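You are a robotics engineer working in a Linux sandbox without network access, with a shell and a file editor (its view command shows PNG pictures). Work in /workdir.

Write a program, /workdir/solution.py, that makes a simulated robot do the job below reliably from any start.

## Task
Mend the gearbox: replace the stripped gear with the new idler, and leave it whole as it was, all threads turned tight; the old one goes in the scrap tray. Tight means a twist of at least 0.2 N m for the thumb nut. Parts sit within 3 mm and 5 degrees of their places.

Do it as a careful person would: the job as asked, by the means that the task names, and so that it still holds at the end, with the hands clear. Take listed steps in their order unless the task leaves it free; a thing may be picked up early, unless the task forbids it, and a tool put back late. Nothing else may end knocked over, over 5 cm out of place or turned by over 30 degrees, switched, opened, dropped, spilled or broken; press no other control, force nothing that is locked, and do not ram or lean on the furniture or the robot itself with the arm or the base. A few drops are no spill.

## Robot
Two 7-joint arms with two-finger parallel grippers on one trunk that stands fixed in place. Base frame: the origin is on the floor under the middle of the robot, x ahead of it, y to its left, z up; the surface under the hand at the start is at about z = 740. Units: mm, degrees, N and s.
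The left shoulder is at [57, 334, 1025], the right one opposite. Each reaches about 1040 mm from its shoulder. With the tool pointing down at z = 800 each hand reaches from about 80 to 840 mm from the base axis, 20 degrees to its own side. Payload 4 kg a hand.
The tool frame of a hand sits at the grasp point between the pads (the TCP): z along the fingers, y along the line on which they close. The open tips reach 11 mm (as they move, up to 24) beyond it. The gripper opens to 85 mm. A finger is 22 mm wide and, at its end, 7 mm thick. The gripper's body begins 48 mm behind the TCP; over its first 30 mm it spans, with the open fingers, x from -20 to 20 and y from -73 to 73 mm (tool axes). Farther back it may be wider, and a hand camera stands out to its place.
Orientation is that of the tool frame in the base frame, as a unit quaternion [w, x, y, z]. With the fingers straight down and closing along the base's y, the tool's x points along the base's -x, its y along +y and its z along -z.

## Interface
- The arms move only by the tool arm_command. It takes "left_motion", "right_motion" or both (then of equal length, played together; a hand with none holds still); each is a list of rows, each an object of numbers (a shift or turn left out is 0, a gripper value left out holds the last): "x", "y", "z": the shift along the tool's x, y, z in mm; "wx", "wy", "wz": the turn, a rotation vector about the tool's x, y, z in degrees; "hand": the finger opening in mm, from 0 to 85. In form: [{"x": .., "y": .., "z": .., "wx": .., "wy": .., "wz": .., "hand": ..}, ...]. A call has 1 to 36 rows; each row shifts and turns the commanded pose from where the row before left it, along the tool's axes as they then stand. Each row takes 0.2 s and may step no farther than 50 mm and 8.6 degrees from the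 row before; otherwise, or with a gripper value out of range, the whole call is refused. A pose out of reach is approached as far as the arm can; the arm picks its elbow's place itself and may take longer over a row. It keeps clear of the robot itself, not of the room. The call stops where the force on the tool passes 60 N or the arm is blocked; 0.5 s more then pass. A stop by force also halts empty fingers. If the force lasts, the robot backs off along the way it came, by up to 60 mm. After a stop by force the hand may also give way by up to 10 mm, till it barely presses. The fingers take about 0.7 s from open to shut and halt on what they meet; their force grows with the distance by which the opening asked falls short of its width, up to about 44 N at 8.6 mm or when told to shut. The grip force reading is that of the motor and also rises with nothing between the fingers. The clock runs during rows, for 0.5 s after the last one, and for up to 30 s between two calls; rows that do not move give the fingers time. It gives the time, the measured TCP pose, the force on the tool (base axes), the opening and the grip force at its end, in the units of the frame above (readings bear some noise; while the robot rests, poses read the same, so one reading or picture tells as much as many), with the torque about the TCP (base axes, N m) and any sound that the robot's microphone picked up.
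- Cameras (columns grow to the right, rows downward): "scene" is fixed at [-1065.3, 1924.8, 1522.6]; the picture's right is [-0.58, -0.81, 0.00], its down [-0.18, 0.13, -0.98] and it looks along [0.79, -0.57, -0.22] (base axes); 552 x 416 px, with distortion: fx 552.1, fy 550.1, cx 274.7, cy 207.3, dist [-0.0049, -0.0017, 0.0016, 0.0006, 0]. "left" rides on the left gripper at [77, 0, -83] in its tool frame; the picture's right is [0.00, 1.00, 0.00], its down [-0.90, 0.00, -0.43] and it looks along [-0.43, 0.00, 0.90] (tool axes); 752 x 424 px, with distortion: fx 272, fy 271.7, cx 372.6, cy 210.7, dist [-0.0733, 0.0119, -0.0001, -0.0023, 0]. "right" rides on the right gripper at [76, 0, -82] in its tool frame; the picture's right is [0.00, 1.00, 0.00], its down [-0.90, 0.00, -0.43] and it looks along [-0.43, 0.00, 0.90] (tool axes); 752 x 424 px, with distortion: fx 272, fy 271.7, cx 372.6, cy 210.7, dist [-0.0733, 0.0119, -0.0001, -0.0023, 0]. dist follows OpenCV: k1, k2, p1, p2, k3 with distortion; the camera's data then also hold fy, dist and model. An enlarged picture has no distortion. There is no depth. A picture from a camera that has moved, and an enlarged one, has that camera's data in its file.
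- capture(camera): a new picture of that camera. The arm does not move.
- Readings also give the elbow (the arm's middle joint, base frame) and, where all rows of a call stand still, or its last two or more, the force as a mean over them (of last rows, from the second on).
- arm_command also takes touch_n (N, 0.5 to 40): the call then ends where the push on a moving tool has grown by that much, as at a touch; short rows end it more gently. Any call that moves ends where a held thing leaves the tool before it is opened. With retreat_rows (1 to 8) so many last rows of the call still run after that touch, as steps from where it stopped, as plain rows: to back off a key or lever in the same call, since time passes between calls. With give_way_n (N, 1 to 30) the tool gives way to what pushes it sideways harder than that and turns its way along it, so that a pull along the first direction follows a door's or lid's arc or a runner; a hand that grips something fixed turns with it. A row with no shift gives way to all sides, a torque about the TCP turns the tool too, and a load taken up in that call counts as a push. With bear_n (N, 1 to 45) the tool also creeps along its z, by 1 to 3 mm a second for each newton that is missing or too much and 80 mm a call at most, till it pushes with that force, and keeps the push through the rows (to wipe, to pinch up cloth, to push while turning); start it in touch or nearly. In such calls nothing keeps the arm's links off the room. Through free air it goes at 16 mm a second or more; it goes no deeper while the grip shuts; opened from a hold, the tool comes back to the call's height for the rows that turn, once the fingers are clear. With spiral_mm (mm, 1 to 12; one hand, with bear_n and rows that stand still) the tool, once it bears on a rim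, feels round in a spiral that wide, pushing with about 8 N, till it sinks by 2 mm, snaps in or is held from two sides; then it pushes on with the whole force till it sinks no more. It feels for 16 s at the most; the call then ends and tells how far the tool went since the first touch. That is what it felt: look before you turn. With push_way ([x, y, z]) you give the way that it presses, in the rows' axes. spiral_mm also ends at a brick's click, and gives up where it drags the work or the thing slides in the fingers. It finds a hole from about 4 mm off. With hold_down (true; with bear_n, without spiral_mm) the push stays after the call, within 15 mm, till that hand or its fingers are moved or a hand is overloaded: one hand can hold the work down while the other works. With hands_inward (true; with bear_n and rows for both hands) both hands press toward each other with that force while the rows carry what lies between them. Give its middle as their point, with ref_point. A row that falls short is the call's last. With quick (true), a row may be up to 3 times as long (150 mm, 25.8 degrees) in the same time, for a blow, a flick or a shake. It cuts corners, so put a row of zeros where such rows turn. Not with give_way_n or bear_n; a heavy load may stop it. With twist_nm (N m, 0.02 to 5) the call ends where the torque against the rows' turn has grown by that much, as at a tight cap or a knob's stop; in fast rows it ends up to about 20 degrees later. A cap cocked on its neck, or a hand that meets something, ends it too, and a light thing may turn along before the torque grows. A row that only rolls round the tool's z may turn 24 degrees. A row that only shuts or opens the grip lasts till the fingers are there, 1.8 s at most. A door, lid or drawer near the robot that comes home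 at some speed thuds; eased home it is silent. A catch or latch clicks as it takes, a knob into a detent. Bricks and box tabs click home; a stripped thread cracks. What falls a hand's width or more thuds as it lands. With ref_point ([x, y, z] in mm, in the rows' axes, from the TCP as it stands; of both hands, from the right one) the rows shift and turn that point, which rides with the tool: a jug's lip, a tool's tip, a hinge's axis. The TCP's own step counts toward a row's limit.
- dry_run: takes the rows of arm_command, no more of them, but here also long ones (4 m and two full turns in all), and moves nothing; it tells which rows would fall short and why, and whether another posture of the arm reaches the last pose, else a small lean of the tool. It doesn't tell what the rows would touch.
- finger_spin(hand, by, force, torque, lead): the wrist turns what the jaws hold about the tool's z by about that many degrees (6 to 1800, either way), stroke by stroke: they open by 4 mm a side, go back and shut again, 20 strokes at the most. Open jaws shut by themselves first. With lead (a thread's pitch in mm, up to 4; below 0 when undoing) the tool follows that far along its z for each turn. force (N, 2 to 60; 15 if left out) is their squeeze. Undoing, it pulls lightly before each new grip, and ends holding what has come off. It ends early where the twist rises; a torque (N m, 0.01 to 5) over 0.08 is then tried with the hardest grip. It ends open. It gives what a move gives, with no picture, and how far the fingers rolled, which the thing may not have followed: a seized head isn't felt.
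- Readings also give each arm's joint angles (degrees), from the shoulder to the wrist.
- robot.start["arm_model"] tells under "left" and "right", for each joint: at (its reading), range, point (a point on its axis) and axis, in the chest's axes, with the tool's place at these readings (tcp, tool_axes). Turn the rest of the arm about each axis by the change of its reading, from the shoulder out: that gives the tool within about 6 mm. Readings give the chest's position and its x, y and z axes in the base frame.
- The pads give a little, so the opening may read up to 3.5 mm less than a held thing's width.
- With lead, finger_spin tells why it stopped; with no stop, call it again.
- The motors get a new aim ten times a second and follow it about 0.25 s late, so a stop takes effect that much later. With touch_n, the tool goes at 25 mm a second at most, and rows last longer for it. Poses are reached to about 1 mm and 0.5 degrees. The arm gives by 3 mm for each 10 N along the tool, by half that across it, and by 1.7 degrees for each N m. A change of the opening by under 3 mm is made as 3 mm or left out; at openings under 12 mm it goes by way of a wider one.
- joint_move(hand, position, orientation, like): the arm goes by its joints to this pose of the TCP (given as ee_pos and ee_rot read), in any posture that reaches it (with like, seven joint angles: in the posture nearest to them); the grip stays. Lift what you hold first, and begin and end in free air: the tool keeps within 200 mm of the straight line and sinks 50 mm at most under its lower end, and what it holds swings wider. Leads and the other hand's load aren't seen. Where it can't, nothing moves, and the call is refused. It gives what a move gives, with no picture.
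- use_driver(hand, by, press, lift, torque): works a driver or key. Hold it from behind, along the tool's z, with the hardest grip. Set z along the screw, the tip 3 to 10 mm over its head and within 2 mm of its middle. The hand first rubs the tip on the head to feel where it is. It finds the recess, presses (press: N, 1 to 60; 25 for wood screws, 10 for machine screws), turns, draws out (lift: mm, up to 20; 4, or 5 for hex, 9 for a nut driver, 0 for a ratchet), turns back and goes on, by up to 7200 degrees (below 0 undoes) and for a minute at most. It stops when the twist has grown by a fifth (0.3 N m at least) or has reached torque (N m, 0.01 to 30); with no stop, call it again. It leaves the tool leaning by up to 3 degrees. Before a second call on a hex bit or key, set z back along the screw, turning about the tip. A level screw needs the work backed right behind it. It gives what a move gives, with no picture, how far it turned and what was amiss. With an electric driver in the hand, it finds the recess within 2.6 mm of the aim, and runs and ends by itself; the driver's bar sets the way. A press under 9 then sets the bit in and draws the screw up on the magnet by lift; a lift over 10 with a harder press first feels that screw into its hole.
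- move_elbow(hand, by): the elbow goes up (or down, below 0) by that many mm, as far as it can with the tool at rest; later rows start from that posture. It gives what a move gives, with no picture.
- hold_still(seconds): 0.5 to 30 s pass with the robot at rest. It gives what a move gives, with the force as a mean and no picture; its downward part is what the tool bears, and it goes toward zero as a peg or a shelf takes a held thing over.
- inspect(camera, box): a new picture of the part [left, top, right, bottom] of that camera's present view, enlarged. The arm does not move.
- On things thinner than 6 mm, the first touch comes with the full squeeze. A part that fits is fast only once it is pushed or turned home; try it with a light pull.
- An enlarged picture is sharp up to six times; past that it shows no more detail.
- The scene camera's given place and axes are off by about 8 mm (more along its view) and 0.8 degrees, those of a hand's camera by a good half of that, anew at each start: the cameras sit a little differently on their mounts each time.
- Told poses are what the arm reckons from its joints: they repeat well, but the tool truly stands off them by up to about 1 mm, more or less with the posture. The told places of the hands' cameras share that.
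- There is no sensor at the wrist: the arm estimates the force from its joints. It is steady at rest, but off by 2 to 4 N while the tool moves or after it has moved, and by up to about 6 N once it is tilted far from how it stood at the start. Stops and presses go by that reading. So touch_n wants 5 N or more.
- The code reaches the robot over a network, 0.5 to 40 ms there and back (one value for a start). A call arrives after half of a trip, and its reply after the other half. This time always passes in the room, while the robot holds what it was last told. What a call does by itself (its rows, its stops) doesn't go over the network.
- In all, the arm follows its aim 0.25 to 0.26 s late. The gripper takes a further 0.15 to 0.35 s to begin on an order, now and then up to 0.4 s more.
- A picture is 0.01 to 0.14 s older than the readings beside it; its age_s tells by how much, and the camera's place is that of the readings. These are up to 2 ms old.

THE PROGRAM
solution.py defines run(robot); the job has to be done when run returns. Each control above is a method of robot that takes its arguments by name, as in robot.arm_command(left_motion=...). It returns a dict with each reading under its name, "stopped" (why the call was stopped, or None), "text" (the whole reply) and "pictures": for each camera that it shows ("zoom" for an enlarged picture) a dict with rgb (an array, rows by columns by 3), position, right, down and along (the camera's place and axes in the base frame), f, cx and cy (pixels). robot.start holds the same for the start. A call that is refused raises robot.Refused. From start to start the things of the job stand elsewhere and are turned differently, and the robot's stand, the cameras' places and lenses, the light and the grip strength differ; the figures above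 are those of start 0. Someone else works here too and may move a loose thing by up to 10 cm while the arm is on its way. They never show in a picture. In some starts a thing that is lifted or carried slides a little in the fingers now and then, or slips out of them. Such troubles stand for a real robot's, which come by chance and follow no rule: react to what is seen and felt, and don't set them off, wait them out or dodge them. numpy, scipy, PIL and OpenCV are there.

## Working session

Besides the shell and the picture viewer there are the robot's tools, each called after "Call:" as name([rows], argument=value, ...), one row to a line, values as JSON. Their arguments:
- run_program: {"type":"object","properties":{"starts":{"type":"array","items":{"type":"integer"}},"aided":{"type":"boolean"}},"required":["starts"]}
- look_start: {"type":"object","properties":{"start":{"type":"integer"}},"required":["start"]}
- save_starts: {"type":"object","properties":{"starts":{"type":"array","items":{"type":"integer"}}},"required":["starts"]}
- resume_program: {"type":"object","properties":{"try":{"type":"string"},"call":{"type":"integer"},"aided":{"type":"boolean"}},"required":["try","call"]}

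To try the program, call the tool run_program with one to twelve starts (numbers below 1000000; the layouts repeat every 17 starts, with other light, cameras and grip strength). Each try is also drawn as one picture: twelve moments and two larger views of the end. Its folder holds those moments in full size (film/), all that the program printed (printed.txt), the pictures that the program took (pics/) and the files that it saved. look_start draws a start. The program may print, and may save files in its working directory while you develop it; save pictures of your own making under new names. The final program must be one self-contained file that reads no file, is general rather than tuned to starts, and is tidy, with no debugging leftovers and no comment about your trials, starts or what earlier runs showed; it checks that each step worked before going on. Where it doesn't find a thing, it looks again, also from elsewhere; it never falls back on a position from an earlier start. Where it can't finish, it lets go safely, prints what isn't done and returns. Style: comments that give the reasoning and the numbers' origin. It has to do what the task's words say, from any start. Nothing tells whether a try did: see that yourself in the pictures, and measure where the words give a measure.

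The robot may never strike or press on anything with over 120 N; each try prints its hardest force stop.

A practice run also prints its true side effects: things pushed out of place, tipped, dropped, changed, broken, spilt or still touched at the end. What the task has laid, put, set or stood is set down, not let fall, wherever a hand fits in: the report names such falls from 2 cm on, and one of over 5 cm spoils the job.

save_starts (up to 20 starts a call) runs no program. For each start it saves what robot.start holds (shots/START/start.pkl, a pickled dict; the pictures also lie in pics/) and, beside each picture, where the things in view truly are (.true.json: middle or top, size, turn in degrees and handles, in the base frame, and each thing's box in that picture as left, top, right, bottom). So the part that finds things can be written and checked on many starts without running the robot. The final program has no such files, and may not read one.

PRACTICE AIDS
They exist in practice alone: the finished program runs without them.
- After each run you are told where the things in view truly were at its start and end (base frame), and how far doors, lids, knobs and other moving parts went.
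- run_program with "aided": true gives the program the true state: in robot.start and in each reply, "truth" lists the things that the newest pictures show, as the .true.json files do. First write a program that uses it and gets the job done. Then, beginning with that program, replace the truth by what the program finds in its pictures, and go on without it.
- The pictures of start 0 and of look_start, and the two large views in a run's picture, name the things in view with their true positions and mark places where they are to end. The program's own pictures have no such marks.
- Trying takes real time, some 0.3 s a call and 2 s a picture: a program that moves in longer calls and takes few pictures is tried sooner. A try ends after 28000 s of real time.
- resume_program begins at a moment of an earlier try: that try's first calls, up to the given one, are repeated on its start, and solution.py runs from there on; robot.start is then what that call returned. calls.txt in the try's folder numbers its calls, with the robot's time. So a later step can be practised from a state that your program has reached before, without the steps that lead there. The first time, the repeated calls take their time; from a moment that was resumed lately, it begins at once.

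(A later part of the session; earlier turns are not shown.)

View /tmp/a.png

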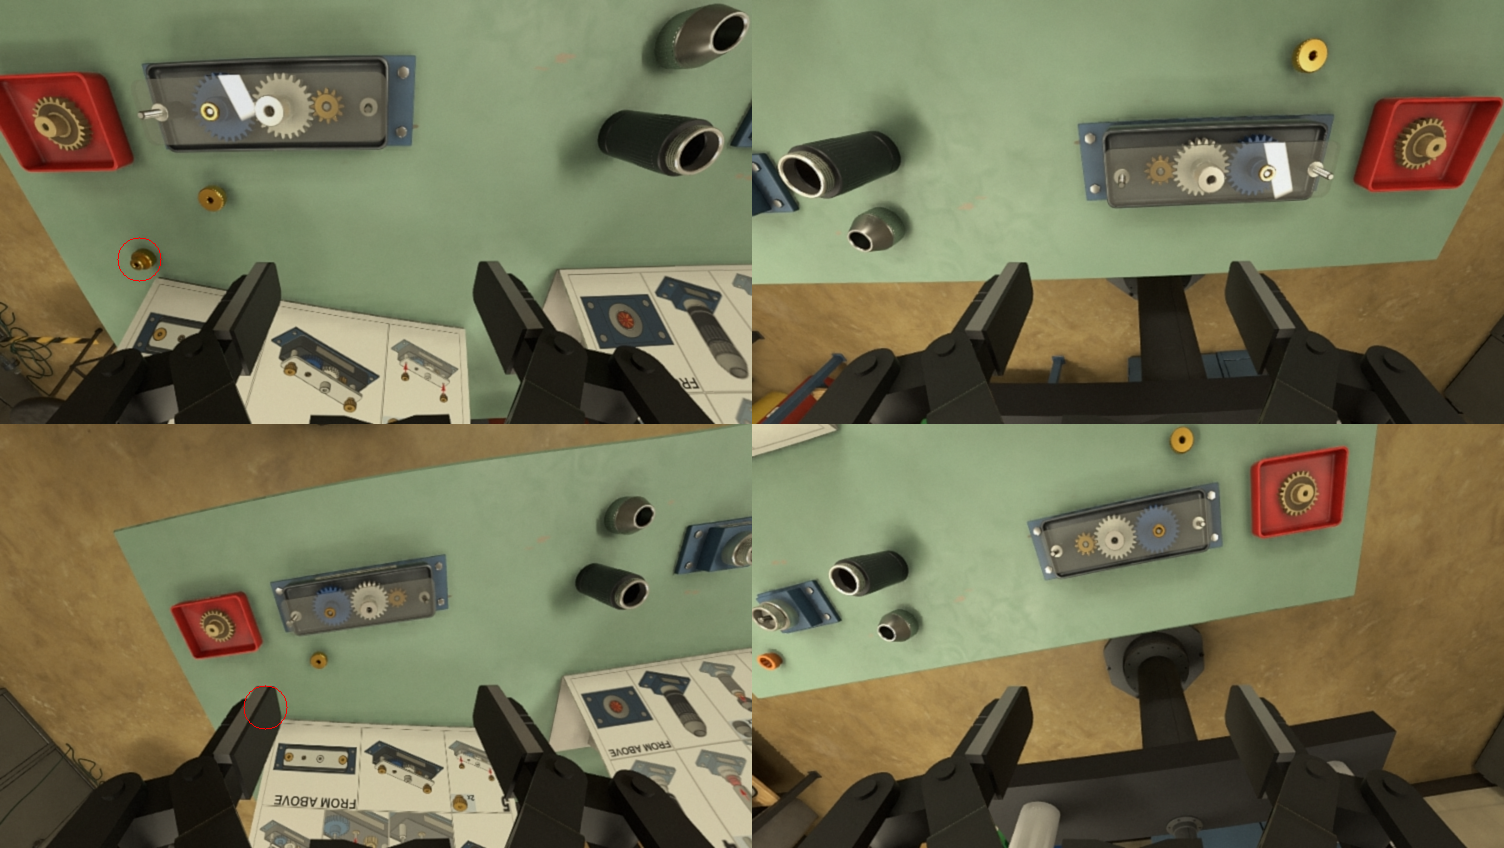

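```bash
cd /workdir && wc -l src/* && cat src/00_head.py src/10_vision.py
```

```text
   129 src/00_head.py
   215 src/10_vision.py
   264 src/15_lie.py
   129 src/20_box.py
   242 src/30_hand.py
   145 src/40_map.py
   281 src/50_work.py
   298 src/55_rescue.py
   464 src/60_job.py
  2167 total
"""Mend the gearbox: nuts off, cover off, stripped gear to the scrap tray, new idler in,
cover on, nuts on and tight.

Everything is found with the hand cameras. Each hand first calibrates its camera on the
gearbox, since the mounts are off by several mm. Every part has a round, flat top face with
a bore, and the two circles of that face give its place, on the bench and in the fingers.
Units are mm, degrees, N and N m, in the robot's base frame.
"""
import copy
from collections import namedtuple
from itertools import chain, product

import cv2
import numpy as np
from scipy import ndimage
from scipy.optimize import least_squares
from scipy.spatial.transform import Rotation

# ---------------------------------------------------------------------------- the parts
# Sizes were measured in rectified close-ups. Heights count from the bench top, and places
# on the gearbox from its middle, along its length toward the brass pinion.
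BENCH_Z = 740.0                 # "about", by the task; the calibration refines it
STUD_AT = (84.0, -84.0)
SHAFT_AT = 13.4                 # the idler's shaft, under the cover's knob
BUSH_BACK = 50.4                # from there back to the output shaft and the cover's bush
GEAR_SEAT, COVER_SEAT, NUT_SEAT = 27.0, 50.0, 55.0
SHAFT_TOP, STUD_TOP = 57.0, 68.5
KNOB_HEIGHT, BUSH_DOWN = 13.0, 10.0     # from the knob's top down to the plate, and to the bush's top
GEAR_FACE = 10.0                # thickness of the toothed disc
TEETH, PITCH_RADIUS, ROOT_RADIUS = 24, 24.0, 21.5
TOOTH_FLANK = ((22.6, 1.4, 9.0), (24.5, 1.0, 20.0))     # radius, half thickness, slope
THREAD_PITCH = 1.0              # M6
THREAD_LENGTH = 6.0             # a nut rises this far before it is free
PINION_AT, PINION_RADIUS, PINION_TOP = 50.0, 16.0, 40.0
BOX_HALF, BASE_HEIGHT = (122.0, 41.0), 5.0      # the gearbox's base plate
TUB_HALF, TUB_HEIGHT = (99.0, 35.0), 37.0       # the housing on it
COVER_HALF = (98.0, 25.0)
TRAY_HALF, TRAY_HEIGHT, TRAY_FLOOR = (55.0, 45.0), 25.0, 4.0
BUSH_RINGS = (6.2, 4.15)


class Kind(namedtuple("Kind", "name colour rings body height radius depth")):
    """rings: radii of the flat top's rim and of its bore's chamfer. body: its cylinders, each as
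    radius, from and to (down from the top); the first is where it is gripped. depth: how far
    below the top the fingertips reach, 2 to 4 mm short of what lies beneath."""

    @property
    def width(self):
        return 2 * self.body[0][0]

    @property
    def widest(self):
        return int(np.argmax([radius for radius, _, _ in self.body]))

    @property
    def pivot(self):
        """From the top face down to the middle of the widest cylinder, which rules the outline."""
        return float(np.mean(self.body[self.widest][1:]))

    def shapes(self, most=np.inf):
        """Its convex pieces as corner points, with the top face's middle at 0 and its axis along z.
        most: a radius to cut them down to."""
        rim = np.array([heading(angle) for angle in range(0, 360, 15)])
        shapes = [np.vstack([min(radius, most) * rim - down * UP for down in ends]) for radius, *ends in self.body]
        if self is COVER:
            shapes.append(np.array([(a * COVER_HALF[0] - SHAFT_AT, b * COVER_HALF[1], -down)
                                    for a in np.linspace(-1, 1, 9) for b in (-1, 1)
                                    for down in (KNOB_HEIGHT, self.height)]))
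        return shapes


GEAR_BODY = ((10.0, 0.0, 12.5), (26.0, 12.5, 22.5))
NUT = Kind("thumb nut", "brass", (12.1, 4.1), ((13.0, 0.0, 11.0), (7.7, 11.0, 19.0)), 19.0, 13.0, 14.0)
COVER = Kind("cover", "white", (10.2, 4.15), ((11.0, 0.0, KNOB_HEIGHT),), 18.0, 25.0, 10.5)
OLD_GEAR = Kind("stripped gear", "beige", (9.15, 4.0), GEAR_BODY, 22.5, 26.0, 10.0)
IDLER = Kind("idler", "white", (9.15, 4.0), GEAR_BODY, 22.5, 26.0, 10.0)

UP = np.array([0.0, 0.0, 1.0])


class Failed(Exception):
    """A step could not be done, even after trying again."""


class Mishap(Exception):
    """Something went wrong that another try may put right."""


class Slip(Mishap):
    """A part left the fingers."""


def heading(angle):
    return np.array([np.cos(np.radians(angle)), np.sin(np.radians(angle)), 0.0])


def bearing(vector):
    return float(np.degrees(np.arctan2(vector[1], vector[0])))


def wrap(angle, period=360.0):
    return (angle + period / 2) % period - period / 2


def gap(a, b):
    """Horizontal distance."""
    return float(np.hypot(a[0] - b[0], a[1] - b[1]))


def at_height(point, z):
    return np.array([point[0], point[1], z], float)


def turn(rotation_vector):
    return Rotation.from_rotvec(np.asarray(rotation_vector, float), degrees=True).as_matrix()


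def tilt_onto(start, end):
    """The least rotation (as a vector) that takes one unit vector onto another."""
    axis = np.cross(start, end)
    size = np.linalg.norm(axis)
    return axis * np.degrees(np.arctan2(size, start @ end)) / max(size, 1e-9)


def slant(normal):
    """Angle between a unit vector and the vertical."""
    return float(np.degrees(np.arccos(np.clip(normal[2], -1, 1))))


# ---------------------------------------------------------------------------- pictures
class Eye:
    """What has been learnt about one hand camera."""

    def __init__(self):
        self.error = np.zeros(6)    # its true pose in the told one: shift, rotation vector
        self.bench_tint = None      # the bench's colour as this camera sees it


class View:
    """One picture with its camera; it always uses the eye's newest calibration."""

    def __init__(self, picture, eye):
        self.eye = eye
        self.rgb = np.ascontiguousarray(picture["rgb"])
        self.told_place = np.asarray(picture["position"], float)
        self.told_axes = np.array([picture[k] for k in ("right", "down", "along")], float).T
        self.focal = np.array([picture["f"], picture.get("fy", picture["f"])], float)
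        self.centre = np.array([picture["cx"], picture["cy"]], float)
        self.dist = np.asarray(picture.get("dist", np.zeros(5)), float)
        self.size = np.array(self.rgb.shape[1::-1])
        self._colours = None

    def camera(self, error=None):
        error = self.eye.error if error is None else error
        return self.told_place + self.told_axes @ error[:3], self.told_axes @ turn(error[3:])

    def project(self, points, error=None):
        place, axes = self.camera(error)
        local = (np.asarray(points, float) - place) @ axes
        depth = np.maximum(local[..., 2], 1e-3)
        x, y = local[..., 0] / depth, local[..., 1] / depth
        r2 = np.minimum(x * x + y * y, 5.0)     # beyond the picture's corners the model folds back
        k1, k2, p1, p2, k3 = self.dist
        gain = 1 + r2 * (k1 + r2 * (k2 + r2 * k3))
        xc, yc = np.clip(x, -3, 3), np.clip(y, -3, 3)
        u = x * gain + 2 * p1 * xc * yc + p2 * (r2 + 2 * xc * xc)
        v = y * gain + p1 * (r2 + 2 * yc * yc) + 2 * p2 * xc * yc
        return np.clip(np.stack([u, v], -1) * self.focal + self.centre, -1e4, 1e4)

    def rays(self, pixels):
        flat = ((np.reshape(pixels, (-1, 2)) - self.centre) / self.focal)[:, None, :]
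        ideal = cv2.undistortPoints(flat, np.eye(3), self.dist)[:, 0]
        rays = np.c_[ideal, np.ones(len(ideal))] @ self.camera()[1].T
        return rays.reshape(np.shape(pixels)[:-1] + (3,))

    def on_plane(self, pixels, z):
        place, rays = self.camera()[0], self.rays(pixels)
        return place + rays * ((z - place[2]) / np.minimum(rays[..., 2], -1e-3))[..., None]

    def sees(self, points, border=0.0):
        pixels = self.project(points)
        return np.all((pixels >= border) & (pixels <= self.size - 1 - border), -1)

    def sample(self, image, points, outside=cv2.BORDER_CONSTANT):
        """The image's values at a two-dimensional array of world points."""
        pixels = self.project(points).astype(np.float32)
        return cv2.remap(image, pixels[..., 0], pixels[..., 1], cv2.INTER_LINEAR, borderMode=outside)

    def pixel_size(self, point):
        place, axes = self.camera()
        return float(max((point - place) @ axes[:, 2], 1.0) / self.focal[0])

    def colours(self):
        """Masks of the colours that matter. The cameras' casts differ a lot, so hues are log
        ratios (red/green, blue/green) taken relative to the green bench top."""
        if self._colours is None:
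            logs = np.log(cv2.GaussianBlur(self.rgb.astype(np.float32), (0, 0), 0.9) + 8)
            tint, level = logs[..., ::2] - logs[..., 1:2], logs[..., 1]
            if self.eye.bench_tint is None:
                self.eye.bench_tint = find_bench_tint(tint[level > np.log(70)])
            red, blue = np.moveaxis(tint - self.eye.bench_tint, -1, 0)
            bench = (np.abs(red) < 0.095) & (np.abs(blue) < 0.13) & (level > np.log(55))
            light = level - (np.median(level[bench]) if bench.any() else np.log(160))
            bench &= light > -0.36      # polished steel mirrors the bench, but darker
            warmth, scarlet = red - blue, (red > 0.85) & (blue > -0.25) & (light > -2.4)
            self._colours = {
                "bench": bench,
                "white": (red > 0.1) & (red < 0.36) & (blue > -0.05) & (blue < 0.35) & (light > -0.45),
                "beige": (warmth > 0.3) & (warmth < 0.95) & (light > -0.8) & (red < 0.45),
                "brass": (warmth > 0.5) & (blue < -0.2) & (light > -1.5) & ~scarlet,
                "blue": (warmth < -0.16) & (light > -1.6),
                "red": scarlet,
            }
        return self._colours

    def without(self, shapes, keep):
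        """The same view, with its colours only in the mask to keep and outside these convex shapes."""
        for points in shapes:
            cv2.fillConvexPoly(keep, cv2.convexHull(self.project(points).astype(np.int32)), 0)
        other = copy.copy(self)
        other._colours = {name: mask & (keep > 0) for name, mask in self.colours().items()}
        return other


def find_bench_tint(tints):
    """The greenest of the large colour clusters; the floor and the leaflets are redder."""
    counts, red, blue = np.histogram2d(*tints.T, bins=100, range=[[-1, 1], [-1.3, 0.7]])
    mass = ndimage.uniform_filter(counts, 5) * 25 / len(tints)
    smooth = ndimage.gaussian_filter(counts, 1.2)
    peaks = np.argwhere((smooth == ndimage.maximum_filter(smooth, 7)) & (mass > 0.04))
    if not len(peaks):
        peaks = np.argwhere(smooth == smooth.max())
    centres = np.c_[red[peaks[:, 0]], blue[peaks[:, 1]]] + 0.01
    best = centres[np.argmin(2 * centres[:, 0] + np.maximum(centres[:, 1], 0) * 4)]
    return np.median(tints[np.all(np.abs(tints - best) < 0.07, 1)], 0)


# ---------------------------------------------------------------------------- round faces
Face = namedtuple("Face", "centre normal quality")


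def plane_axes(normal):
    first = np.cross([0.0, 1.0, 0.0], normal)
    first /= np.linalg.norm(first)
    return first, np.cross(normal, first)


def frame_of(normal):
    return np.c_[(*plane_axes(normal), normal)]


def edge_field(image):
    """Edge directions as doubled angles, so that dark-to-light and light-to-dark agree, with
    a weight that saturates: polished metal makes any contrast from faint to glaring."""
    gx = cv2.Sobel(image, cv2.CV_32F, 0, 1, scale=0.125)
    gy = cv2.Sobel(image, cv2.CV_32F, 1, 0, scale=0.125)
    xx, yy, xy = (gx * gx).sum(-1), (gy * gy).sum(-1), (gx * gy).sum(-1)
    scale = xx + yy + max(20.0, 6 * float(np.median(xx + yy)))
    return (xx - yy) / scale, 2 * xy / scale


def search_face(view, rings, guess, reach, normal=UP, decoys=()):
    """Where, within reach of the guess and in its plane, the edges best form these circles;
    but not in line with a decoy."""
    step = float(np.clip(view.pixel_size(guess), 0.2, 0.45))
    inner = int(np.ceil((max(rings) + 1.5) / step))
    half = inner + int(np.ceil(reach / step))
    ex, ey = plane_axes(normal)
    a, b = np.mgrid[-half:half + 1, -half:half + 1] * step
    image = view.sample(view.rgb, guess + a[..., None] * ex + b[..., None] * ey, cv2.BORDER_REPLICATE)
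    field = edge_field(cv2.GaussianBlur(image.astype(np.float32), (0, 0), 0.8))
    a, b = np.mgrid[-inner:inner + 1, -inner:inner + 1] * step
    radius, angle = np.hypot(a, b), 2 * np.arctan2(b, a)
    bands = [np.exp(-0.5 * ((radius - r) / step) ** 2) for r in rings]
    weight = sum(band / band.sum() for band in bands) / len(rings)
    score = sum(cv2.matchTemplate(part, (weight * wave(angle)).astype(np.float32), cv2.TM_CCORR)
                for part, wave in zip(field, (np.cos, np.sin)))
    middle, eye = half - inner, view.camera()[0]
    for decoy in decoys:
        behind = eye + (decoy - eye) * ((guess - eye) @ normal) / min((decoy - eye) @ normal, -1.0) - guess
        cv2.circle(score, (int(behind @ ey / step) + middle, int(behind @ ex / step) + middle), int(7 / step), 0, -1)
    i, j = np.unravel_index(np.argmax(score), score.shape)
    return guess + (i - middle) * step * ex + (j - middle) * step * ey, float(score[i, j])


def ring_edges(view, image, rings, centre, normal, span):
    """Rays through the strongest edge within span of each circle, every 5 degrees."""
    ex, ey = plane_axes(normal)
    angles = np.radians(np.arange(0, 360, 5.0))
    spokes = np.tile(np.outer(np.cos(angles), ex) + np.outer(np.sin(angles), ey), (len(rings), 1))
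    radii = np.repeat(rings, len(angles))
    offsets = np.linspace(-span, span, 25)
    points = centre + spokes[:, None] * (radii[:, None] + offsets)[..., None]
    profile = view.sample(image, points, cv2.BORDER_REPLICATE)
    slope = np.linalg.norm(np.gradient(profile, offsets, axis=1), axis=2)
    slope = ndimage.gaussian_filter1d(slope, 1.5, axis=1, mode="nearest")
    peak = np.zeros(slope.shape, bool)
    peak[:, 1:-1] = (slope[:, 1:-1] >= slope[:, :-2]) & (slope[:, 1:-1] > slope[:, 2:])
    ranked = slope * peak * np.exp(-0.5 * (offsets / (0.6 * span)) ** 2)
    rows, best = np.arange(len(radii)), np.clip(ranked.argmax(1), 1, len(offsets) - 2)
    before, here, after = (slope[rows, best + k] for k in (-1, 0, 1))
    shift = np.clip(0.5 * (before - after) / np.minimum(before - 2 * here + after, -1e-6), -1, 1)
    edges = centre + spokes * (radii + offsets[best] + shift * (offsets[1] - offsets[0]))[:, None]
    # Below some 4 grey levels a pixel it is grain, not an edge.
    good = peak[rows, best] & (here * view.pixel_size(centre) > 4) & view.sees(edges, 1)
    return edges[good] - view.camera()[0], radii[good], len(radii)


def fit_face(view, rings, centre, normal=UP, free=2):
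    """Refine a face's pose. free: 2 keeps it in its plane, 3 also takes its distance from its
    size, 5 also its tilt from its shape. The quality is the share of the circles that fits."""
    image = cv2.GaussianBlur(view.rgb.astype(np.float32), (0, 0), 0.7)
    place, grain = view.camera()[0], max(0.06, 0.35 * view.pixel_size(centre))
    quality = 0.0
    for span in (0.8, 0.55, 0.45):
        rays, radii, total = ring_edges(view, image, rings, centre, normal, max(span, 5 * grain))
        if len(radii) < 0.2 * total:
            return Face(centre, normal, 0.0)
        ex, ey = plane_axes(normal)

        def posed(values):
            v = np.r_[values, np.zeros(5 - free)]
            return centre + v[0] * ex + v[1] * ey + v[2] * normal, turn(v[3] * ex + v[4] * ey) @ normal

        def misfit(values):
            c, n = posed(values)
            hits = place + rays * ((c - place) @ n / (rays @ n))[:, None]
            return np.linalg.norm(hits - c, axis=1) - radii

        result = least_squares(misfit, np.zeros(free), loss="cauchy", f_scale=grain, max_nfev=30)
        centre, normal = posed(result.x)
        quality = float(np.sum(np.abs(result.fun) < 2 * grain) / total)
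    return Face(centre, normal, quality)


def find_face(view, rings, guess, reach, free=2, heights=(0.0,), normal=UP):
    """The best face near the guess; heights are tried along the line of sight."""
    sight = guess - view.camera()[0]
    starts = [search_face(view, rings, guess + sight * h / (sight @ normal), reach, normal) for h in heights]
    starts.sort(key=lambda start: -start[1])
    faces = [fit_face(view, rings, centre, normal, free) for centre, _ in starts[:2]]
    return max(faces, key=lambda face: face.quality)
```

```bash
cd /workdir && cat src/55_rescue.py
```

```text
# ---------------------------------------------------------------------------- fetching
# The tool's leans for setting a part down. The two at the ends are a quarter turn apart; beyond
# them the gripper or the camera comes too near the bench.
REST_LEANS = (-56, -48, -40, -30, -20, -10, 0, 10, 20, 28, 34)

# A way to hold a fallen part: the tool's axes, the index of the cylinder between the pads, the
# tool's lean when the part is set down again, and the part's slant then (None: as it comes).
Way = namedtuple("Way", "axes handle lean slant")


def ways_to_hold(kind, lie):
    """Across a cylinder, the pads hold the part square, and leaning the tool over turns it: from
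    upside down onto its side, and from there upright. Where there is no room for that, a round
    part is pinched from any side, just to fetch it out."""
    frame = turn(bearing(lie.axis) * UP) @ turn([0.0, slant(lie.axis), 0.0])
    ends = [(0, 0)] if kind is COVER else {(0, 0), *((tip, kind.widest) for tip in (0, 90, -90, 180))}
    for spin in range(0, 360, 15):
        for lean, (tip, handle) in product(REST_LEANS, ends):
            axes = frame @ Pose(None, spin, lean_tilt(lean + tip)).axes
            if slant(-axes[:, 2]) < 2 - REST_LEANS[0] and abs(axes[2, 1]) < 0.6:
                yield Way(axes, handle, lean, abs(tip))
        for lean in () if kind is COVER else (0, 20, -20):
            yield Way(Pose(None, spin, lean_tilt(lean)).axes, kind.widest, lean, None)


def place_in_pads(kind, lie, way):
    """Where the tool has to be, how wide the part is there, and how much of it the pads cover
    (in mm). The part goes as deep as it can while the fingertips clear what it rests on, both
    now and when it is set down."""
    _, top, foot = kind.body[way.handle]
    middle, axis = lie.face - lie.axis * (top + foot) / 2, lie.axis @ way.axes
    shapes = [(shape - middle) @ way.axes for shape in lie.shapes(kind)]
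    body = np.vstack(shapes)
    across = (body if way.slant is None else shapes[way.handle])[:, 1]
    width = float(np.ptp(across))
    tips, end = finger_outline(width)[:12], tip_reach(width)
    limits = [(-axes[2], body) for axes in (way.axes, Pose(None, 0.0, lean_tilt(way.lean)).axes)]
    if way.handle == 0 and kind is not NUT:
        limits.append((-axis, shapes[0]))       # the disc or plate beneath the hub
    at = np.array([0.0, -(across.max() + across.min()) / 2, end - 8.0])
    for down, points in limits:
        in_pad = down * [1, 0, 1]
        at += max(0.0, (tips @ down).max() + 1.5 - ((at + points) @ down).max()) * in_pad / (in_pad @ in_pad)
    line = at + np.outer(np.linspace(-0.5, 0.5, 21) * (foot - top), axis)
    covered = np.mean((np.abs(line[:, 0]) < 10.5) & (line[:, 2] < end - 0.5)) * (foot - top)
    return middle - way.axes @ at, width, float(covered)


def resting_grip(kind, lie, way, pose):
    """The grip as if the part were upright when the tool leans as it will for setting it down.
    The bearing of a part on its side is that of its top."""
    rest = Pose(None, 0.0, lean_tilt(way.lean))
    down, body = -rest.axes[2], (np.vstack(lie.shapes(kind)) - pose.place) @ pose.axes
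    middle = (lie.face - lie.axis * kind.height / 2 - pose.place) @ pose.axes
    mark = (lie.frame[:, 0] if kind is COVER else lie.axis) @ pose.axes
    return Grip(middle + down * (((body - middle) @ down).max() - kind.height), rest.tilt, bearing(rest.axes @ mark))


class Worker(Mover):
    """Finding and taking parts, also those that have been moved or have fallen."""

    def __init__(self, robot):
        super().__init__(robot)
        self.box = self.tray = None
        self.parts = []

    # ---- searching
    def without_others(self, part, views):
        """The views without what might be mistaken for the part; the floor is as yellow as brass."""
        pinion = [self.box.point(PINION_AT, height) + PINION_RADIUS * heading(angle)
                  for height in (GEAR_SEAT, PINION_TOP) for angle in range(0, 360, 30)]
        shapes = [np.array(pinion)] + [shape for other in self.parts if other is not part and not other.astray
                                       for shape in other.shapes()[:len(other.kind.body)]]
        return [view.without(shapes, self.map.on_top(view)) for view in views]

    def guesses(self, part):
        """Places where the part may be: first around its last one, then all over the bench."""
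        last, kind = part.face, part.kind
        looks = [("brass", 6), ("white", 10)] if kind is COVER else [(kind.colour, kind.radius - 1), (kind.colour, 10)]
        for focus, height, reach in ((last, 190.0, 220.0), (self.box.middle, 300.0, 600.0)):
            views = self.without_others(part, self.views_of(focus, height=height))
            x, y = np.mgrid[-reach:reach:2.5, -reach:reach:2.5]
            area, found = last + np.dstack([x, y, 0 * x]), []
            for rank, (colour, radius) in enumerate(looks if views else []):
                for place, score in round_patches(views, colour, radius, BENCH_Z + 20.0, area):
                    cell = self.map.cells(place)
                    if self.map.top[cell] and self.map.ground[cell] < 150:
                        found.append((gap(place, last) / 500 + 0.2 * rank + self.map.paper[cell] - score, place))
            found.sort(key=lambda entry: entry[0])
            dbg('candidates', part.label, [(round(float(-s), 2), p[:2].round()) for s, p in found[:5]])  #DBG
            given = []
            for _, place in found:
                if len(given) < 3 and all(gap(place, other) > 30 for other in given):
                    given.append(place)
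                    yield place

    def study(self, part, guess):
        """How the part lies near the guess, from three sides; None if it isn't there."""
        hand, kind, views = self.nearer_hand(guess), part.kind, []
        self.use(hand)
        # High enough for a cover that lies askew on the studs.
        poses = list(filter(None, (self.viewpoint(hand, guess, roll, 0.0, 115.0, -15) for roll in (20, 150, 280))))
        if len(poses) < 2:
            return None
        for pose in sorted(poses, key=lambda pose: pose.yaw, reverse=hand.pose.yaw > hand.yaw_at(guess, 150)):
            self.travel(hand, pose, 85.0)
            views.append(hand.zoom(at_height(guess, BENCH_Z + 25), 110.0 if kind is COVER else 55.0 + kind.radius))
        self.views += views
        if kind is COVER:
            hubs = [hand.box.point(SHAFT_AT - BUSH_BACK, GEAR_SEAT + IDLER.height), hand.box.point(PINION_AT, PINION_TOP)]
            lie = find_cover(views, guess, hand.bench, hubs + [other.face for other in self.parts if other is not part])
        else:
            lie = find_body(self.without_others(part, views), kind, guess, hand.bench, self.map.height_at)
        dbg_lie(self, hand, part, guess, views, lie)  #DBG
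        return lie if lie.quality > (CLEAR_FIT if kind is COVER else 0.3) else None

    def search(self, part, guess):
        for place in chain([] if guess is None else [guess], self.guesses(part)):
            lie = self.study(part, place)
            if lie is not None:
                return lie
        raise Failed(f"the {part.label} is nowhere to be found")

    # ---- righting
    def solids(self, part):
        """Boxes for the known things round a part, finer than the map."""
        def on_box(along, half, height):
            return Footprint(self.box.point(along), self.box.yaw, half, height)

        solids = [on_box(0, BOX_HALF, BASE_HEIGHT), *on_box(0, TUB_HALF, TUB_HEIGHT).walls(),
                  on_box(0, (65, 28), TUB_HEIGHT), on_box(SHAFT_AT - BUSH_BACK, (10, 10), SHAFT_TOP),
                  on_box(SHAFT_AT, (3, 3), SHAFT_TOP), *(on_box(along, (6, 6), STUD_TOP) for along in STUD_AT)]
        for other in self.parts:
            for shape in other.shapes() if other is not part else ():
                half = np.ptp(shape @ turn(other.yaw * UP), axis=0)[:2] / 2
                solids.append(Footprint(shape.mean(0), other.yaw, half, shape[:, 2].max() - BENCH_Z))
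        return solids + (self.tray.walls() if self.tray else [])

    def best_hold(self, part, lie):
        """The way, hand, pose and opening that bring the part nearest to upright and have room."""
        def doubt(way):
            # A quarter turn that is left to do weighs more the longer it has gone on.
            quarters = (way.slant if way.slant is not None else slant(lie.axis) + 60) / 90
            failed = sum(np.trace(way.axes.T @ axes) > 2.85 for axes, missed in part.holds if missed)
            return (10 + 2 * len(part.holds)) * quarters + 12 * failed + (slant(-way.axes[:, 2]) + abs(way.lean)) / 30

        solids, best = self.solids(part), (np.inf, None)
        for cost, way in sorted(((doubt(way), way) for way in ways_to_hold(part.kind, lie)), key=lambda e: e[0]):
            if cost > best[0]:
                break
            place, width, covered = place_in_pads(part.kind, lie, way)
            if covered < 3.5 or (place + HAND_OUTLINE[8:] @ way.axes.T)[:, 2].min() < BENCH_Z + 12:
                continue
            for play in (12.0, 5.0):
                fingers = place + np.vstack([finger_outline(width), finger_outline(width + play)]) @ way.axes.T
                room = np.array([solid.distance(fingers) for solid in solids])
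                crowding = np.maximum(3 - room, 0).sum() + 25 * np.any(room < -1) + (12 - play) / 3
                for hand in self.hands:
                    pose = hand.pose_with(place, way.axes)
                    if abs(pose.yaw - hand.yaw_at(place, ROLL_RANGE / 2)) < ROLL_RANGE / 2:
                        total = (cost + crowding + 0.8 * max(0.0, 8 - covered) + self.strain(hand, pose)
                                 + (hand in self.parked))
                        if total < best[0]:
                            best = (total, (way, hand, pose, width + play))
        if best[1] is None:
            raise Failed(f"the {part.label} lies where no hand can take it")
        dbg('hold', 'cost %.1f' % best[0], best[1][1].name, 'handle', best[1][0].handle, 'to', best[1][0].slant, 'lean', best[1][0].lean, 'from yaw %.0f' % best[1][2].yaw, best[1][2].tilt, 'open %.1f' % best[1][3], 'covered %.1f' % place_in_pads(part.kind, lie, best[1][0])[2])  #DBG
        return best[1]

    def can_be_righted(self, station):
        """Some hand has room to give a part here a quarter turn: one on its side is taken from
        beyond its top, one that is upside down from anywhere."""
        place = at_height(station.face, BENCH_Z + 30)
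        period, yaw = (30.0, 0.0) if station.yaw is None else (360.0, station.yaw)
        return any(self.strain(hand, Pose(place, side, lean_tilt(lean))) < 3 for hand in self.hands
                   for lean, facing in ((REST_LEANS[-1], 180), (REST_LEANS[0], 0))
                   for side in hand.yaws(place, period, yaw + facing))

    def rescue(self, part, lie):
        """Take the fallen part and set it down in the open, nearer to upright if that can be done."""
        body = np.vstack(lie.shapes(part.kind))
        middle, half = (body.max(0) + body.min(0)) / 2, np.ptp(body, axis=0)[:2] / 2
        heap = Footprint(middle, 0.0, half, body[:, 2].max() - BENCH_Z)
        self.map.survey(self.views, {**self.map.things, part.label: heap})
        self.map.note(part.label, None)
        way, hand, pose, opening = self.best_hold(part, lie)
        part.holds.append((way.axes, True))
        self.map.note(part.label, heap)
        self.use(hand)
        before = pose._replace(place=pose.place - 18 * pose.axes[:, 2])
        self.travel(hand, before.raised(15), opening)
        touched = hand.feel(before) or hand.feel(pose)
        arrived = np.linalg.norm(hand.pose.place - pose.place) < 3.5
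        if arrived:
            hand.set_opening(0)
        dbg('rescue', part.label, 'touched', touched, hand.pose.place - pose.place, 'w', hand.opening)  #DBG
        if not arrived or hand.opening < EMPTY:
            hand.set_opening(opening)
            hand.move([before, before.raised(15)] if arrived else [hand.pose.raised(30)], 8.0)
            return
        hand.part, hand.grip = part, resting_grip(part.kind, lie, way, hand.pose)
        self.lift(hand)
        left = slant(lie.axis) if way.slant is None else way.slant
        # If it can't be turned where it lay, it has to go somewhere else.
        away = 40.0 * len(part.holds) ** 0.5 if left > slant(lie.axis) - 30 else 0.0
        yaws = [(abs(by) / 3, hand.pose.yaw + hand.grip.twist + by) for by in range(-180, 180, 45)]
        self.lay_aside(hand, middle,
                       lambda station: left < 20 or (gap(station.face, middle) >= away and self.can_be_righted(station)),
                       yaws if 20 < left < 160 else None)
        part.astray, part.holds[-1] = way.slant != 0, (way.axes, False)

    def recover(self, part, insist=False):
        """Find a part that is astray and see that it stands upright, on the bench or over its seat.
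        With insist it is set down anew even if it seems to stand well on the bench."""
        guess = None
        while part.astray:
            if len(part.holds) > 12:
                raise Failed(f"the {part.label} couldn't be stood upright")
            lie = self.search(part, guess)
            part.face, part.yaw = lie.face, bearing(lie.frame[:, 0])
            standing = at_height(lie.face, self.hands[0].bench + part.kind.height)
            if slant(lie.axis) < 15 and part.is_over_seat():
                part.face, part.astray = at_height(part.seat, lie.face[2]), False
            elif slant(lie.axis) < 15 and abs(lie.face[2] - standing[2]) < 3 and not insist:
                part.face, part.astray = standing, False
            else:
                self.rescue(part, lie)
                guess, insist = part.face, False

    # ---- taking
    def examine(self, hand, part):
        """Measure a part that stands near its last place, from above. False if it isn't there."""
        radius, reach = (62.0, 55.0) if part.kind is COVER else (42.0, 16.0)
        view = hand.zoom(part.face, radius)
        lie = measure(view, part.kind, part.face, UP, reach, (0.0, 5.0), may_tip=False)
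        dbg('examine', part.label, lie and (lie.face, lie.face - part.face, 'yaw %.1f' % bearing(lie.frame[:, 0]), 'q %.2f' % lie.quality))  #DBG
        if lie is None or abs(lie.face[2] - part.face[2]) > 9 or slant(lie.axis) > 8:
            return False
        # If it stands as high as it should, that height is surer than the one from its size.
        level = abs(lie.face[2] - part.face[2]) < (2.5 if part.kind is COVER else 5)
        part.face = view.on_plane(view.project(lie.face), part.face[2]) if level else lie.face
        part.yaw = bearing(lie.frame[:, 0])
        return True

    def approach(self, part, goal, hands):
        """Find the part and hover over it with the hand and grip that suit it and its goal.
        Gives the hand, the grip, and whether they can also serve the goal."""
        for attempt in range(4):
            self.recover(part, insist=attempt > 1)
            self.map.note(part.label, None)
            for _ in range(3):
                here, last, last_yaw = self.station_of(part), part.face, part.yaw
                direct = self.plan(part.kind, [here, goal], hands) if goal else None
                plan = direct or self.plan(part.kind, [here])
                if plan is None:
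                    break
                hand, grip, pose = plan
                self.use(hand)
                self.travel(hand, pose.raised(HOVER), 60.0)
                if not self.examine(hand, part):
                    break
                if gap(part.face, last) < 8 and (part.kind is not COVER or abs(wrap(part.yaw - last_yaw)) < 8):
                    return hand, grip, direct is not None
            part.astray = True
        raise Failed(f"the {part.label} can't be got at")

    def close_on(self, hand, part, grip, yaw):
        """From above it, put the fingers round the part and shut them."""
        pose = grip.pose(part.face, yaw)
        stopped = hand.move([pose.raised(part.kind.depth + 14)], 15.0, part.kind.width + 14)
        touched = stopped or hand.feel(pose)
        if not touched or hand.pose.place[2] < pose.place[2] + 2:
            hand.set_opening(0)
            dbg('close', part.label, hand.pose.place - pose.place, 'w', hand.opening, 'force', hand.readings[hand.name + '_grasp_force'], touched)  #DBG
            # The pads give, so the opening may read up to 3.5 mm less than the width.
            if -3.5 < hand.opening - part.kind.width < 1.5:
                return
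            hand.set_opening(part.kind.width + 20)
        hand.move([hand.pose.raised(HOVER)], 10.0)
        raise Mishap(f"the fingers missed the {part.label}")

    def take(self, part, goal=None, hands=None):
        """Pick the part up with a hand that can bring it to the goal. If no one grip can, the
        part is first set down nearer."""
        for _ in range(3):
            hand, grip, direct = self.approach(part, goal, hands)
            yaw = hand.pose.yaw
            if part.kind is COVER:
                yaw += wrap(part.yaw - grip.twist - yaw)
            self.close_on(hand, part, grip, yaw)
            hand.part, hand.grip, part.holds = part, grip._replace(twist=wrap(part.yaw - hand.pose.yaw)), []
            self.lift(hand)
            if direct or goal is None:
                return hand
            self.lay_aside_for(hand, goal)
        raise Failed(f"the {part.label} can't be brought within reach of its place")
```

```bash
cd /workdir && cat src/50_work.py
```

```text
# ---------------------------------------------------------------------------- handling
class Part:
    """A loose part: where its top face is in the gearbox, where it was last, and its bearing (a
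    tooth's, or the cover's length). Once astray, it may lie anywhere and any way up; holds
    lists how it has been tried since."""

    def __init__(self, kind, label, seat, yaw=0.0):
        self.kind, self.label, self.seat, self.face, self.yaw = kind, label, seat, seat, yaw
        self.astray, self.holds = False, []

    def is_over_seat(self):
        """On its stud or shaft; a nut may still be up its thread."""
        return gap(self.face, self.seat) < 4 and -5 < self.face[2] - self.seat[2] < 10

    def shapes(self):
        return Lie(self.face, turn(self.yaw * UP), 1.0).shapes(self.kind)

    def footprint(self):
        height = self.face[2] - BENCH_Z + 2
        if self.kind is COVER:
            return Footprint(self.face - SHAFT_AT * heading(self.yaw), self.yaw, COVER_HALF, height)
        return Footprint(self.face, 0.0, (self.kind.radius,) * 2, height)


# Where a part's top face is to be. yaw: its bearing, None if any will do; leans: those the tool
# may have; roomy: the fingers are known to have room, whatever the map says.
Station = namedtuple("Station", "face yaw leans roomy")
ANY_LEAN = (0, 3, -3, 6, -6, 10, -10, 14, -14, 18, -18, 22, -22, 26, -26, 30, -30)
SMALL_LEAN = ANY_LEAN[:5]
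HOVER = 42.0                    # from here the fingers pass over the gearbox and the camera sees under them
HIGH = 1060.0                   # the fingertips are above the leaflets from here on
TRIES = 5


def toward_robot(place):
    """On the robot's side of a place, a part stays in reach even if someone moves it."""
    return place - 40 * heading(bearing(place))


class Mover:
    """Moving the hands about the bench, and carrying and setting down what they hold."""

    def __init__(self, robot):
        readings = dict(robot.start)
        self.hands = [Hand(robot, readings, name) for name in ("left", "right")]
        self.views = [hand.first_view for hand in self.hands]
        self.map = BenchMap()
        self.parked = set()

    # ---- moving about
    def park(self, hand):
        """High up and out to its own side, where the other arm has room."""
        if hand not in self.parked:
            place = np.array([420.0, 500.0 * hand.side, 1070.0])
            self.travel(hand, Pose(place, hand.yaw_at(place, 30.0), np.zeros(3)))
            self.parked.add(hand)

    def use(self, hand):
        for other in self.hands:
            if other is not hand:
                self.park(other)
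        self.parked.discard(hand)

    def nearer_hand(self, place):
        return min(self.hands, key=lambda hand: gap(hand.shoulder, place) + (30 if hand in self.parked else 0))

    def outline(self, hand, pose):
        """Points on the hand and on what it holds."""
        return pose.to_world(HAND_OUTLINE if hand.part is None else np.vstack([HAND_OUTLINE, hand.load()]))

    def travel(self, hand, goal, opening=None):
        """Go to the goal, or as near above it as is safe. A part is carried slowly and no higher
        than need be; an empty hand that has far to go goes over everything."""
        if hand.part is None and hand.is_contorted():
            hand.take_usual_posture()
        start, step = hand.pose, 35.0 if hand.part is None else 18.0
        distance = gap(start.place, goal.place)
        # Round about where it has just been looking, nothing unseen can stand.
        floor = 0.0 if distance < 70 else BenchMap.LOOSE_HEIGHT

        def lowest(pose):
            return pose.place[2] + self.map.lift_needed(self.outline(hand, pose), floor)

        ends = [pose.at_least(lowest(pose)) for pose in (start, goal)]
        ways = [pose.at_least(HIGH) for pose in ends] if hand.part is None and distance > 250 else ends
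        if abs(goal.yaw - start.yaw) > 30:
            # Swung round at a steep lean, the tool would come into line with the forearm.
            ways = [pose._replace(tilt=np.zeros(3)) if np.linalg.norm(pose.tilt) > 22 else pose for pose in ways]
        stops = [ends[0], *(way for way, end in zip(ways, ends) if way is not end), ends[1]]
        # Rising, or turning with a lean, may take the wrist farther out than it is at either end.
        limit = min(max(STRETCH_EASY + 10, *map(hand.stretch, ends)), STRETCH_MOST)
        poses = ends[:1] + [hand.drawn_in(a.toward(b, share), limit) for a, b in zip(stops, stops[1:])
                            for share in np.linspace(0, 1, 3 * a.rows_to(b, 0.9 * step) + 1)[1:]]
        least = ndimage.maximum_filter1d([lowest(pose) for pose in poses], 7, mode="nearest")
        path = [pose.at_least(z) for pose, z in zip(poses[::3], least[::3])]
        stopped = hand.move(path if path[0].place[2] > start.place[2] + 1 else path[1:], step, opening)
        if not stopped and np.linalg.norm(hand.pose.place - path[-1].place) > 4:
            stopped = hand.move(path[-1:], step)      # near full stretch the arm lags more
        off = np.linalg.norm(hand.pose.place - path[-1].place)
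        dbg('travel', hand.name, path[-1].place, 'yaw %.0f' % goal.yaw, goal.tilt, 'top %.0f' % max(least), 'stretch %.0f' % hand.stretch(path[-1]), 'bend %.0f' % hand.wrist_bend(path[-1]), np.round(hand.readings[hand.name + '_joint angles'][4:]), 'off %.1f' % off, stopped or '')  #DBG
        if stopped or off > 10:
            raise Mishap(f"the {hand.name} arm didn't get where it was going ({stopped})")

    # ---- planning
    def strain(self, hand, pose, roomy=True, hover=HOVER):
        """How near a pose comes to the arm's limits and to other things; infinite if too near."""
        stretch, bend = max(hand.stretch(pose), hand.stretch(pose.raised(hover))), hand.wrist_bend(pose)
        if stretch > STRETCH_MOST or not 6 < bend < 110 or hand.crowds_trunk(pose):
            return np.inf
        points = HAND_OUTLINE[HAND_OUTLINE[:, 2] < -40] if roomy else HAND_OUTLINE
        room = self.map.clearance(np.vstack([pose.to_world(points), hand.forearm_outline(pose)]))
        if room < 6:
            return np.inf
        return max(0.0, stretch - STRETCH_EASY) / 10 + max(0.0, 25 - bend) / 3 + max(0.0, 40 - room) / 4

    def best_pose(self, hand, grip, station, period=360.0):
        """The easiest pose at a station, and its cost. A round part allows any yaw; otherwise
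        yaws a period apart do."""
        if station.yaw is None:
            yaws = hand.yaws(station.face)
        else:
            yaws = hand.yaws(station.face, period, station.yaw - grip.twist)
        # Other things being equal, the wrist turns least: from where it is, or mostly is.
        best, handy = (np.inf, None), hand.yaw_at(station.face, 20) if hand.part is None else hand.pose.yaw
        for yaw in yaws:
            pose = grip.pose(station.face, yaw)
            cost = self.strain(hand, pose, station.roomy) + abs(yaw - handy) / 250
            if cost < best[0]:
                best = (cost, pose)
        return best

    def plan(self, kind, stations, hands=None):
        """The hand and grip that serve all the stations best, with the pose at the first.
        The fingers close along the cover's length, so that it can't swing between them."""
        best = (np.inf, None)
        for hand in hands or self.hands:
            for lean in min((station.leans for station in stations), key=len):
                extra = 0.5 * abs(lean) + (1.0 if lean else 0.0) + (0.5 if hand in self.parked else 0.0)
                for twist in (90.0, -90.0) if kind is COVER else (0.0,):
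                    if extra < best[0]:
                        grip = planned_grip(kind, lean)._replace(twist=twist)
                        options = [self.best_pose(hand, grip, station) for station in stations]
                        cost = extra + sum(option[0] for option in options)
                        if cost < best[0]:
                            best = (cost, (hand, grip, options[0][1]))
        return best[1]

    def station_of(self, part):
        raised = part.face[2] > BENCH_Z + part.kind.height + 12
        return Station(part.face, part.yaw if part.kind is COVER else None, ANY_LEAN, raised)

    def free_station(self, part, hand, grip, near, suits=None, yaws=None):
        """The nearest bare place where this grip can set the part down; one that suits, if there is any.
        yaws: the bearings allowed there, each with the detour in mm that it is worth avoiding."""
        # A round part that drops from the gearbox's height may roll some 180 mm.
        half, offset, roll = np.full(2, part.kind.radius + 6), 0.0, 180.0
        if part.kind is COVER:
            half, offset, roll = np.array([COVER_HALF[0] - 4, COVER_HALF[1]]), SHAFT_AT, 110.0
            yaws = [(abs(by), hand.box.yaw + by) for by in range(-150, 181, 30)]
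        for test, margin in product((suits, None), (14, 6)):
            tried = []
            for middle, yaw in self.map.free_places(half + margin, yaws or [(0, 0.0)], near, roll):
                if any(yaw == other_yaw and gap(middle, other) < 20 for other, other_yaw in tried):
                    continue
                tried.append((middle, yaw))
                face = at_height(middle, hand.bench + part.kind.height) + offset * heading(yaw)
                station = Station(face, yaw if yaws else None, ANY_LEAN, False)
                if (self.best_pose(hand, grip, station)[0] < (4 if len(tried) < 150 else np.inf)
                        and (test is None or test(station))):
                    return station
                if len(tried) > 1500:
                    break
        raise Failed(f"there is no free place for the {part.label}")

    def leads_to(self, kind, goal):
        """The test whether some hand can take a part from a station on to the goal."""
        return lambda station: self.plan(kind, [station, goal]) is not None

    # ---- looking
    def viewpoint(self, hand, focus, roll, lean=0.0, height=130.0, past=45):
        """A pose from which the camera has the focus well clear of the fingers, or None. If it can,
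        the tool stands that far past the focus; the less, the more the camera sees it from the side."""
        inward = heading(bearing(hand.shoulder - focus))
        best = (np.inf, None)
        for ahead in (45, 15, -15, -40):
            for back in (0, 30, 60, 100, 150, 220):
                yaw = hand.yaw_at(focus, roll)
                place = at_height(focus, BENCH_Z + height) + ahead * heading(yaw) + back * inward
                pose = Pose(place, hand.yaw_at(place, roll), lean_tilt(lean))
                pose = pose.raised(max(0.0, self.map.lift_needed(pose.to_world(HAND_OUTLINE))))
                cost = (self.strain(hand, pose, False, 0.0) + (abs(past - ahead) + back) / 15
                        + (pose.place[2] - place[2]) / 10)
                if cost < best[0]:
                    best = (cost, pose)
        return best[1]

    def views_of(self, focus, rolls=(20, 200), height=190.0):
        """New pictures of a place, from opposite sides, by the nearer hand."""
        hand = self.nearer_hand(focus)
        self.use(hand)
        views = []
        for roll in rolls:
            pose = self.viewpoint(hand, focus, roll, 0.0, height)
            if pose is not None:
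                self.travel(hand, pose, 85.0)
                views.append(hand.look())
        return views

    def check_grip(self, hand):
        """Measure how the part sits in the fingers now, since it may have slid."""
        part, pose = hand.part, hand.pose
        guess = pose.to_world(hand.grip.face)
        view = hand.zoom(guess, 62.0 if part.kind is COVER else 30.0)
        upright = turn(pose.yaw * UP) @ turn(pose.tilt) @ turn(-hand.grip.tilt) @ UP
        lie = measure(view, part.kind, guess, upright, 9.0, (0.0, -5.0, 4.0, -10.0), may_tip=True)
        dbg('grip', part.label, lie and ((lie.face - guess) @ pose.axes, 'tilt %.1f' % slant(lie.axis), 'yaw %.1f' % bearing(lie.frame[:, 0]), 'exp %.1f' % (pose.yaw + hand.grip.twist), 'q %.2f' % lie.quality), 'w', hand.opening)  #DBG
        if lie is None:
            return False
        frame = turn(-pose.tilt) @ turn(-pose.yaw * UP) @ lie.frame
        tilt = tilt_onto(frame[:, 2], UP)
        hand.grip = Grip((lie.face - pose.place) @ pose.axes, tilt, bearing(turn(tilt) @ frame[:, 0]))
        return True

    # ---- lifting and leaving
    def lift(self, hand):
        """Slowly straight up, till the part is off any stud or shaft. None weighs over 1 N, so
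        a pull of 30 N means that it is caught."""
        part, pose = hand.part, hand.pose
        foot = pose.to_world(hand.load())[:, 2].min() - hand.bench
        pin_top = STUD_TOP if part.kind in (NUT, COVER) else SHAFT_TOP
        goal = pose.raised(max(8.0, pin_top + 5 - foot) if foot > 15 else 8.0)
        if hand.send(hand.rows_through([(goal, 4.0)]) + [{}], touch_n=30.0):
            self.release(hand)
            part.astray = True
            raise Mishap(f"the {part.label} jams")

    def release(self, hand):
        part, hand.part = hand.part, None
        pose = hand.pose
        part.face, part.yaw = pose.to_world(hand.grip.face), pose.yaw + hand.grip.twist
        hand.set_opening(min(hand.opening + 16, 85))
        hand.move([hand.pose.raised(part.kind.depth + 12)], 8.0)

    def set_down(self, hand, station):
        """Lower the part till it stands. False, and still held, if it met something else first."""
        pose = self.best_pose(hand, hand.grip, station)[1]
        if pose is None:
            return False
        self.travel(hand, pose.raised(12))
        touched = hand.feel(pose.raised(-10))
        above = hand.pose.place[2] - pose.place[2]
        dbg('set down', hand.part.label, station.face, 'above %.1f' % above, touched)  #DBG
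        # A part that has slid down in the fingers meets the bench early. One that is held askew
        # can't be measured there, so the touch has to be believed.
        if touched and above < (18 if hand.part.astray else 7):
            part = hand.part
            self.release(hand)
            part.face = at_height(part.face, station.face[2])
            return True
        hand.move([hand.pose.raised(15)], 8.0)
        return False

    def lay_aside(self, hand, near=None, suits=None, yaws=None):
        """Put what the hand holds on a bare place of the bench."""
        part = hand.part
        self.map.note(part.label, None)
        for _ in range(TRIES):
            station = self.free_station(part, hand, hand.grip, hand.pose.place if near is None else near, suits, yaws)
            if self.set_down(hand, station):
                self.map.note(part.label, part.footprint())
                return
            self.map.note(f"something at {station.face.round()}", Footprint(station.face, 0.0, (30.0, 30.0), 30.0))
            if not part.astray:
                self.check_grip(hand)
        raise Failed(f"the {part.label} couldn't be set down")

    def lay_aside_for(self, hand, goal):
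        """Lay the part aside within easy reach of where it is to go later."""
        self.lay_aside(hand, toward_robot(goal.face), self.leads_to(hand.part.kind, goal))
```

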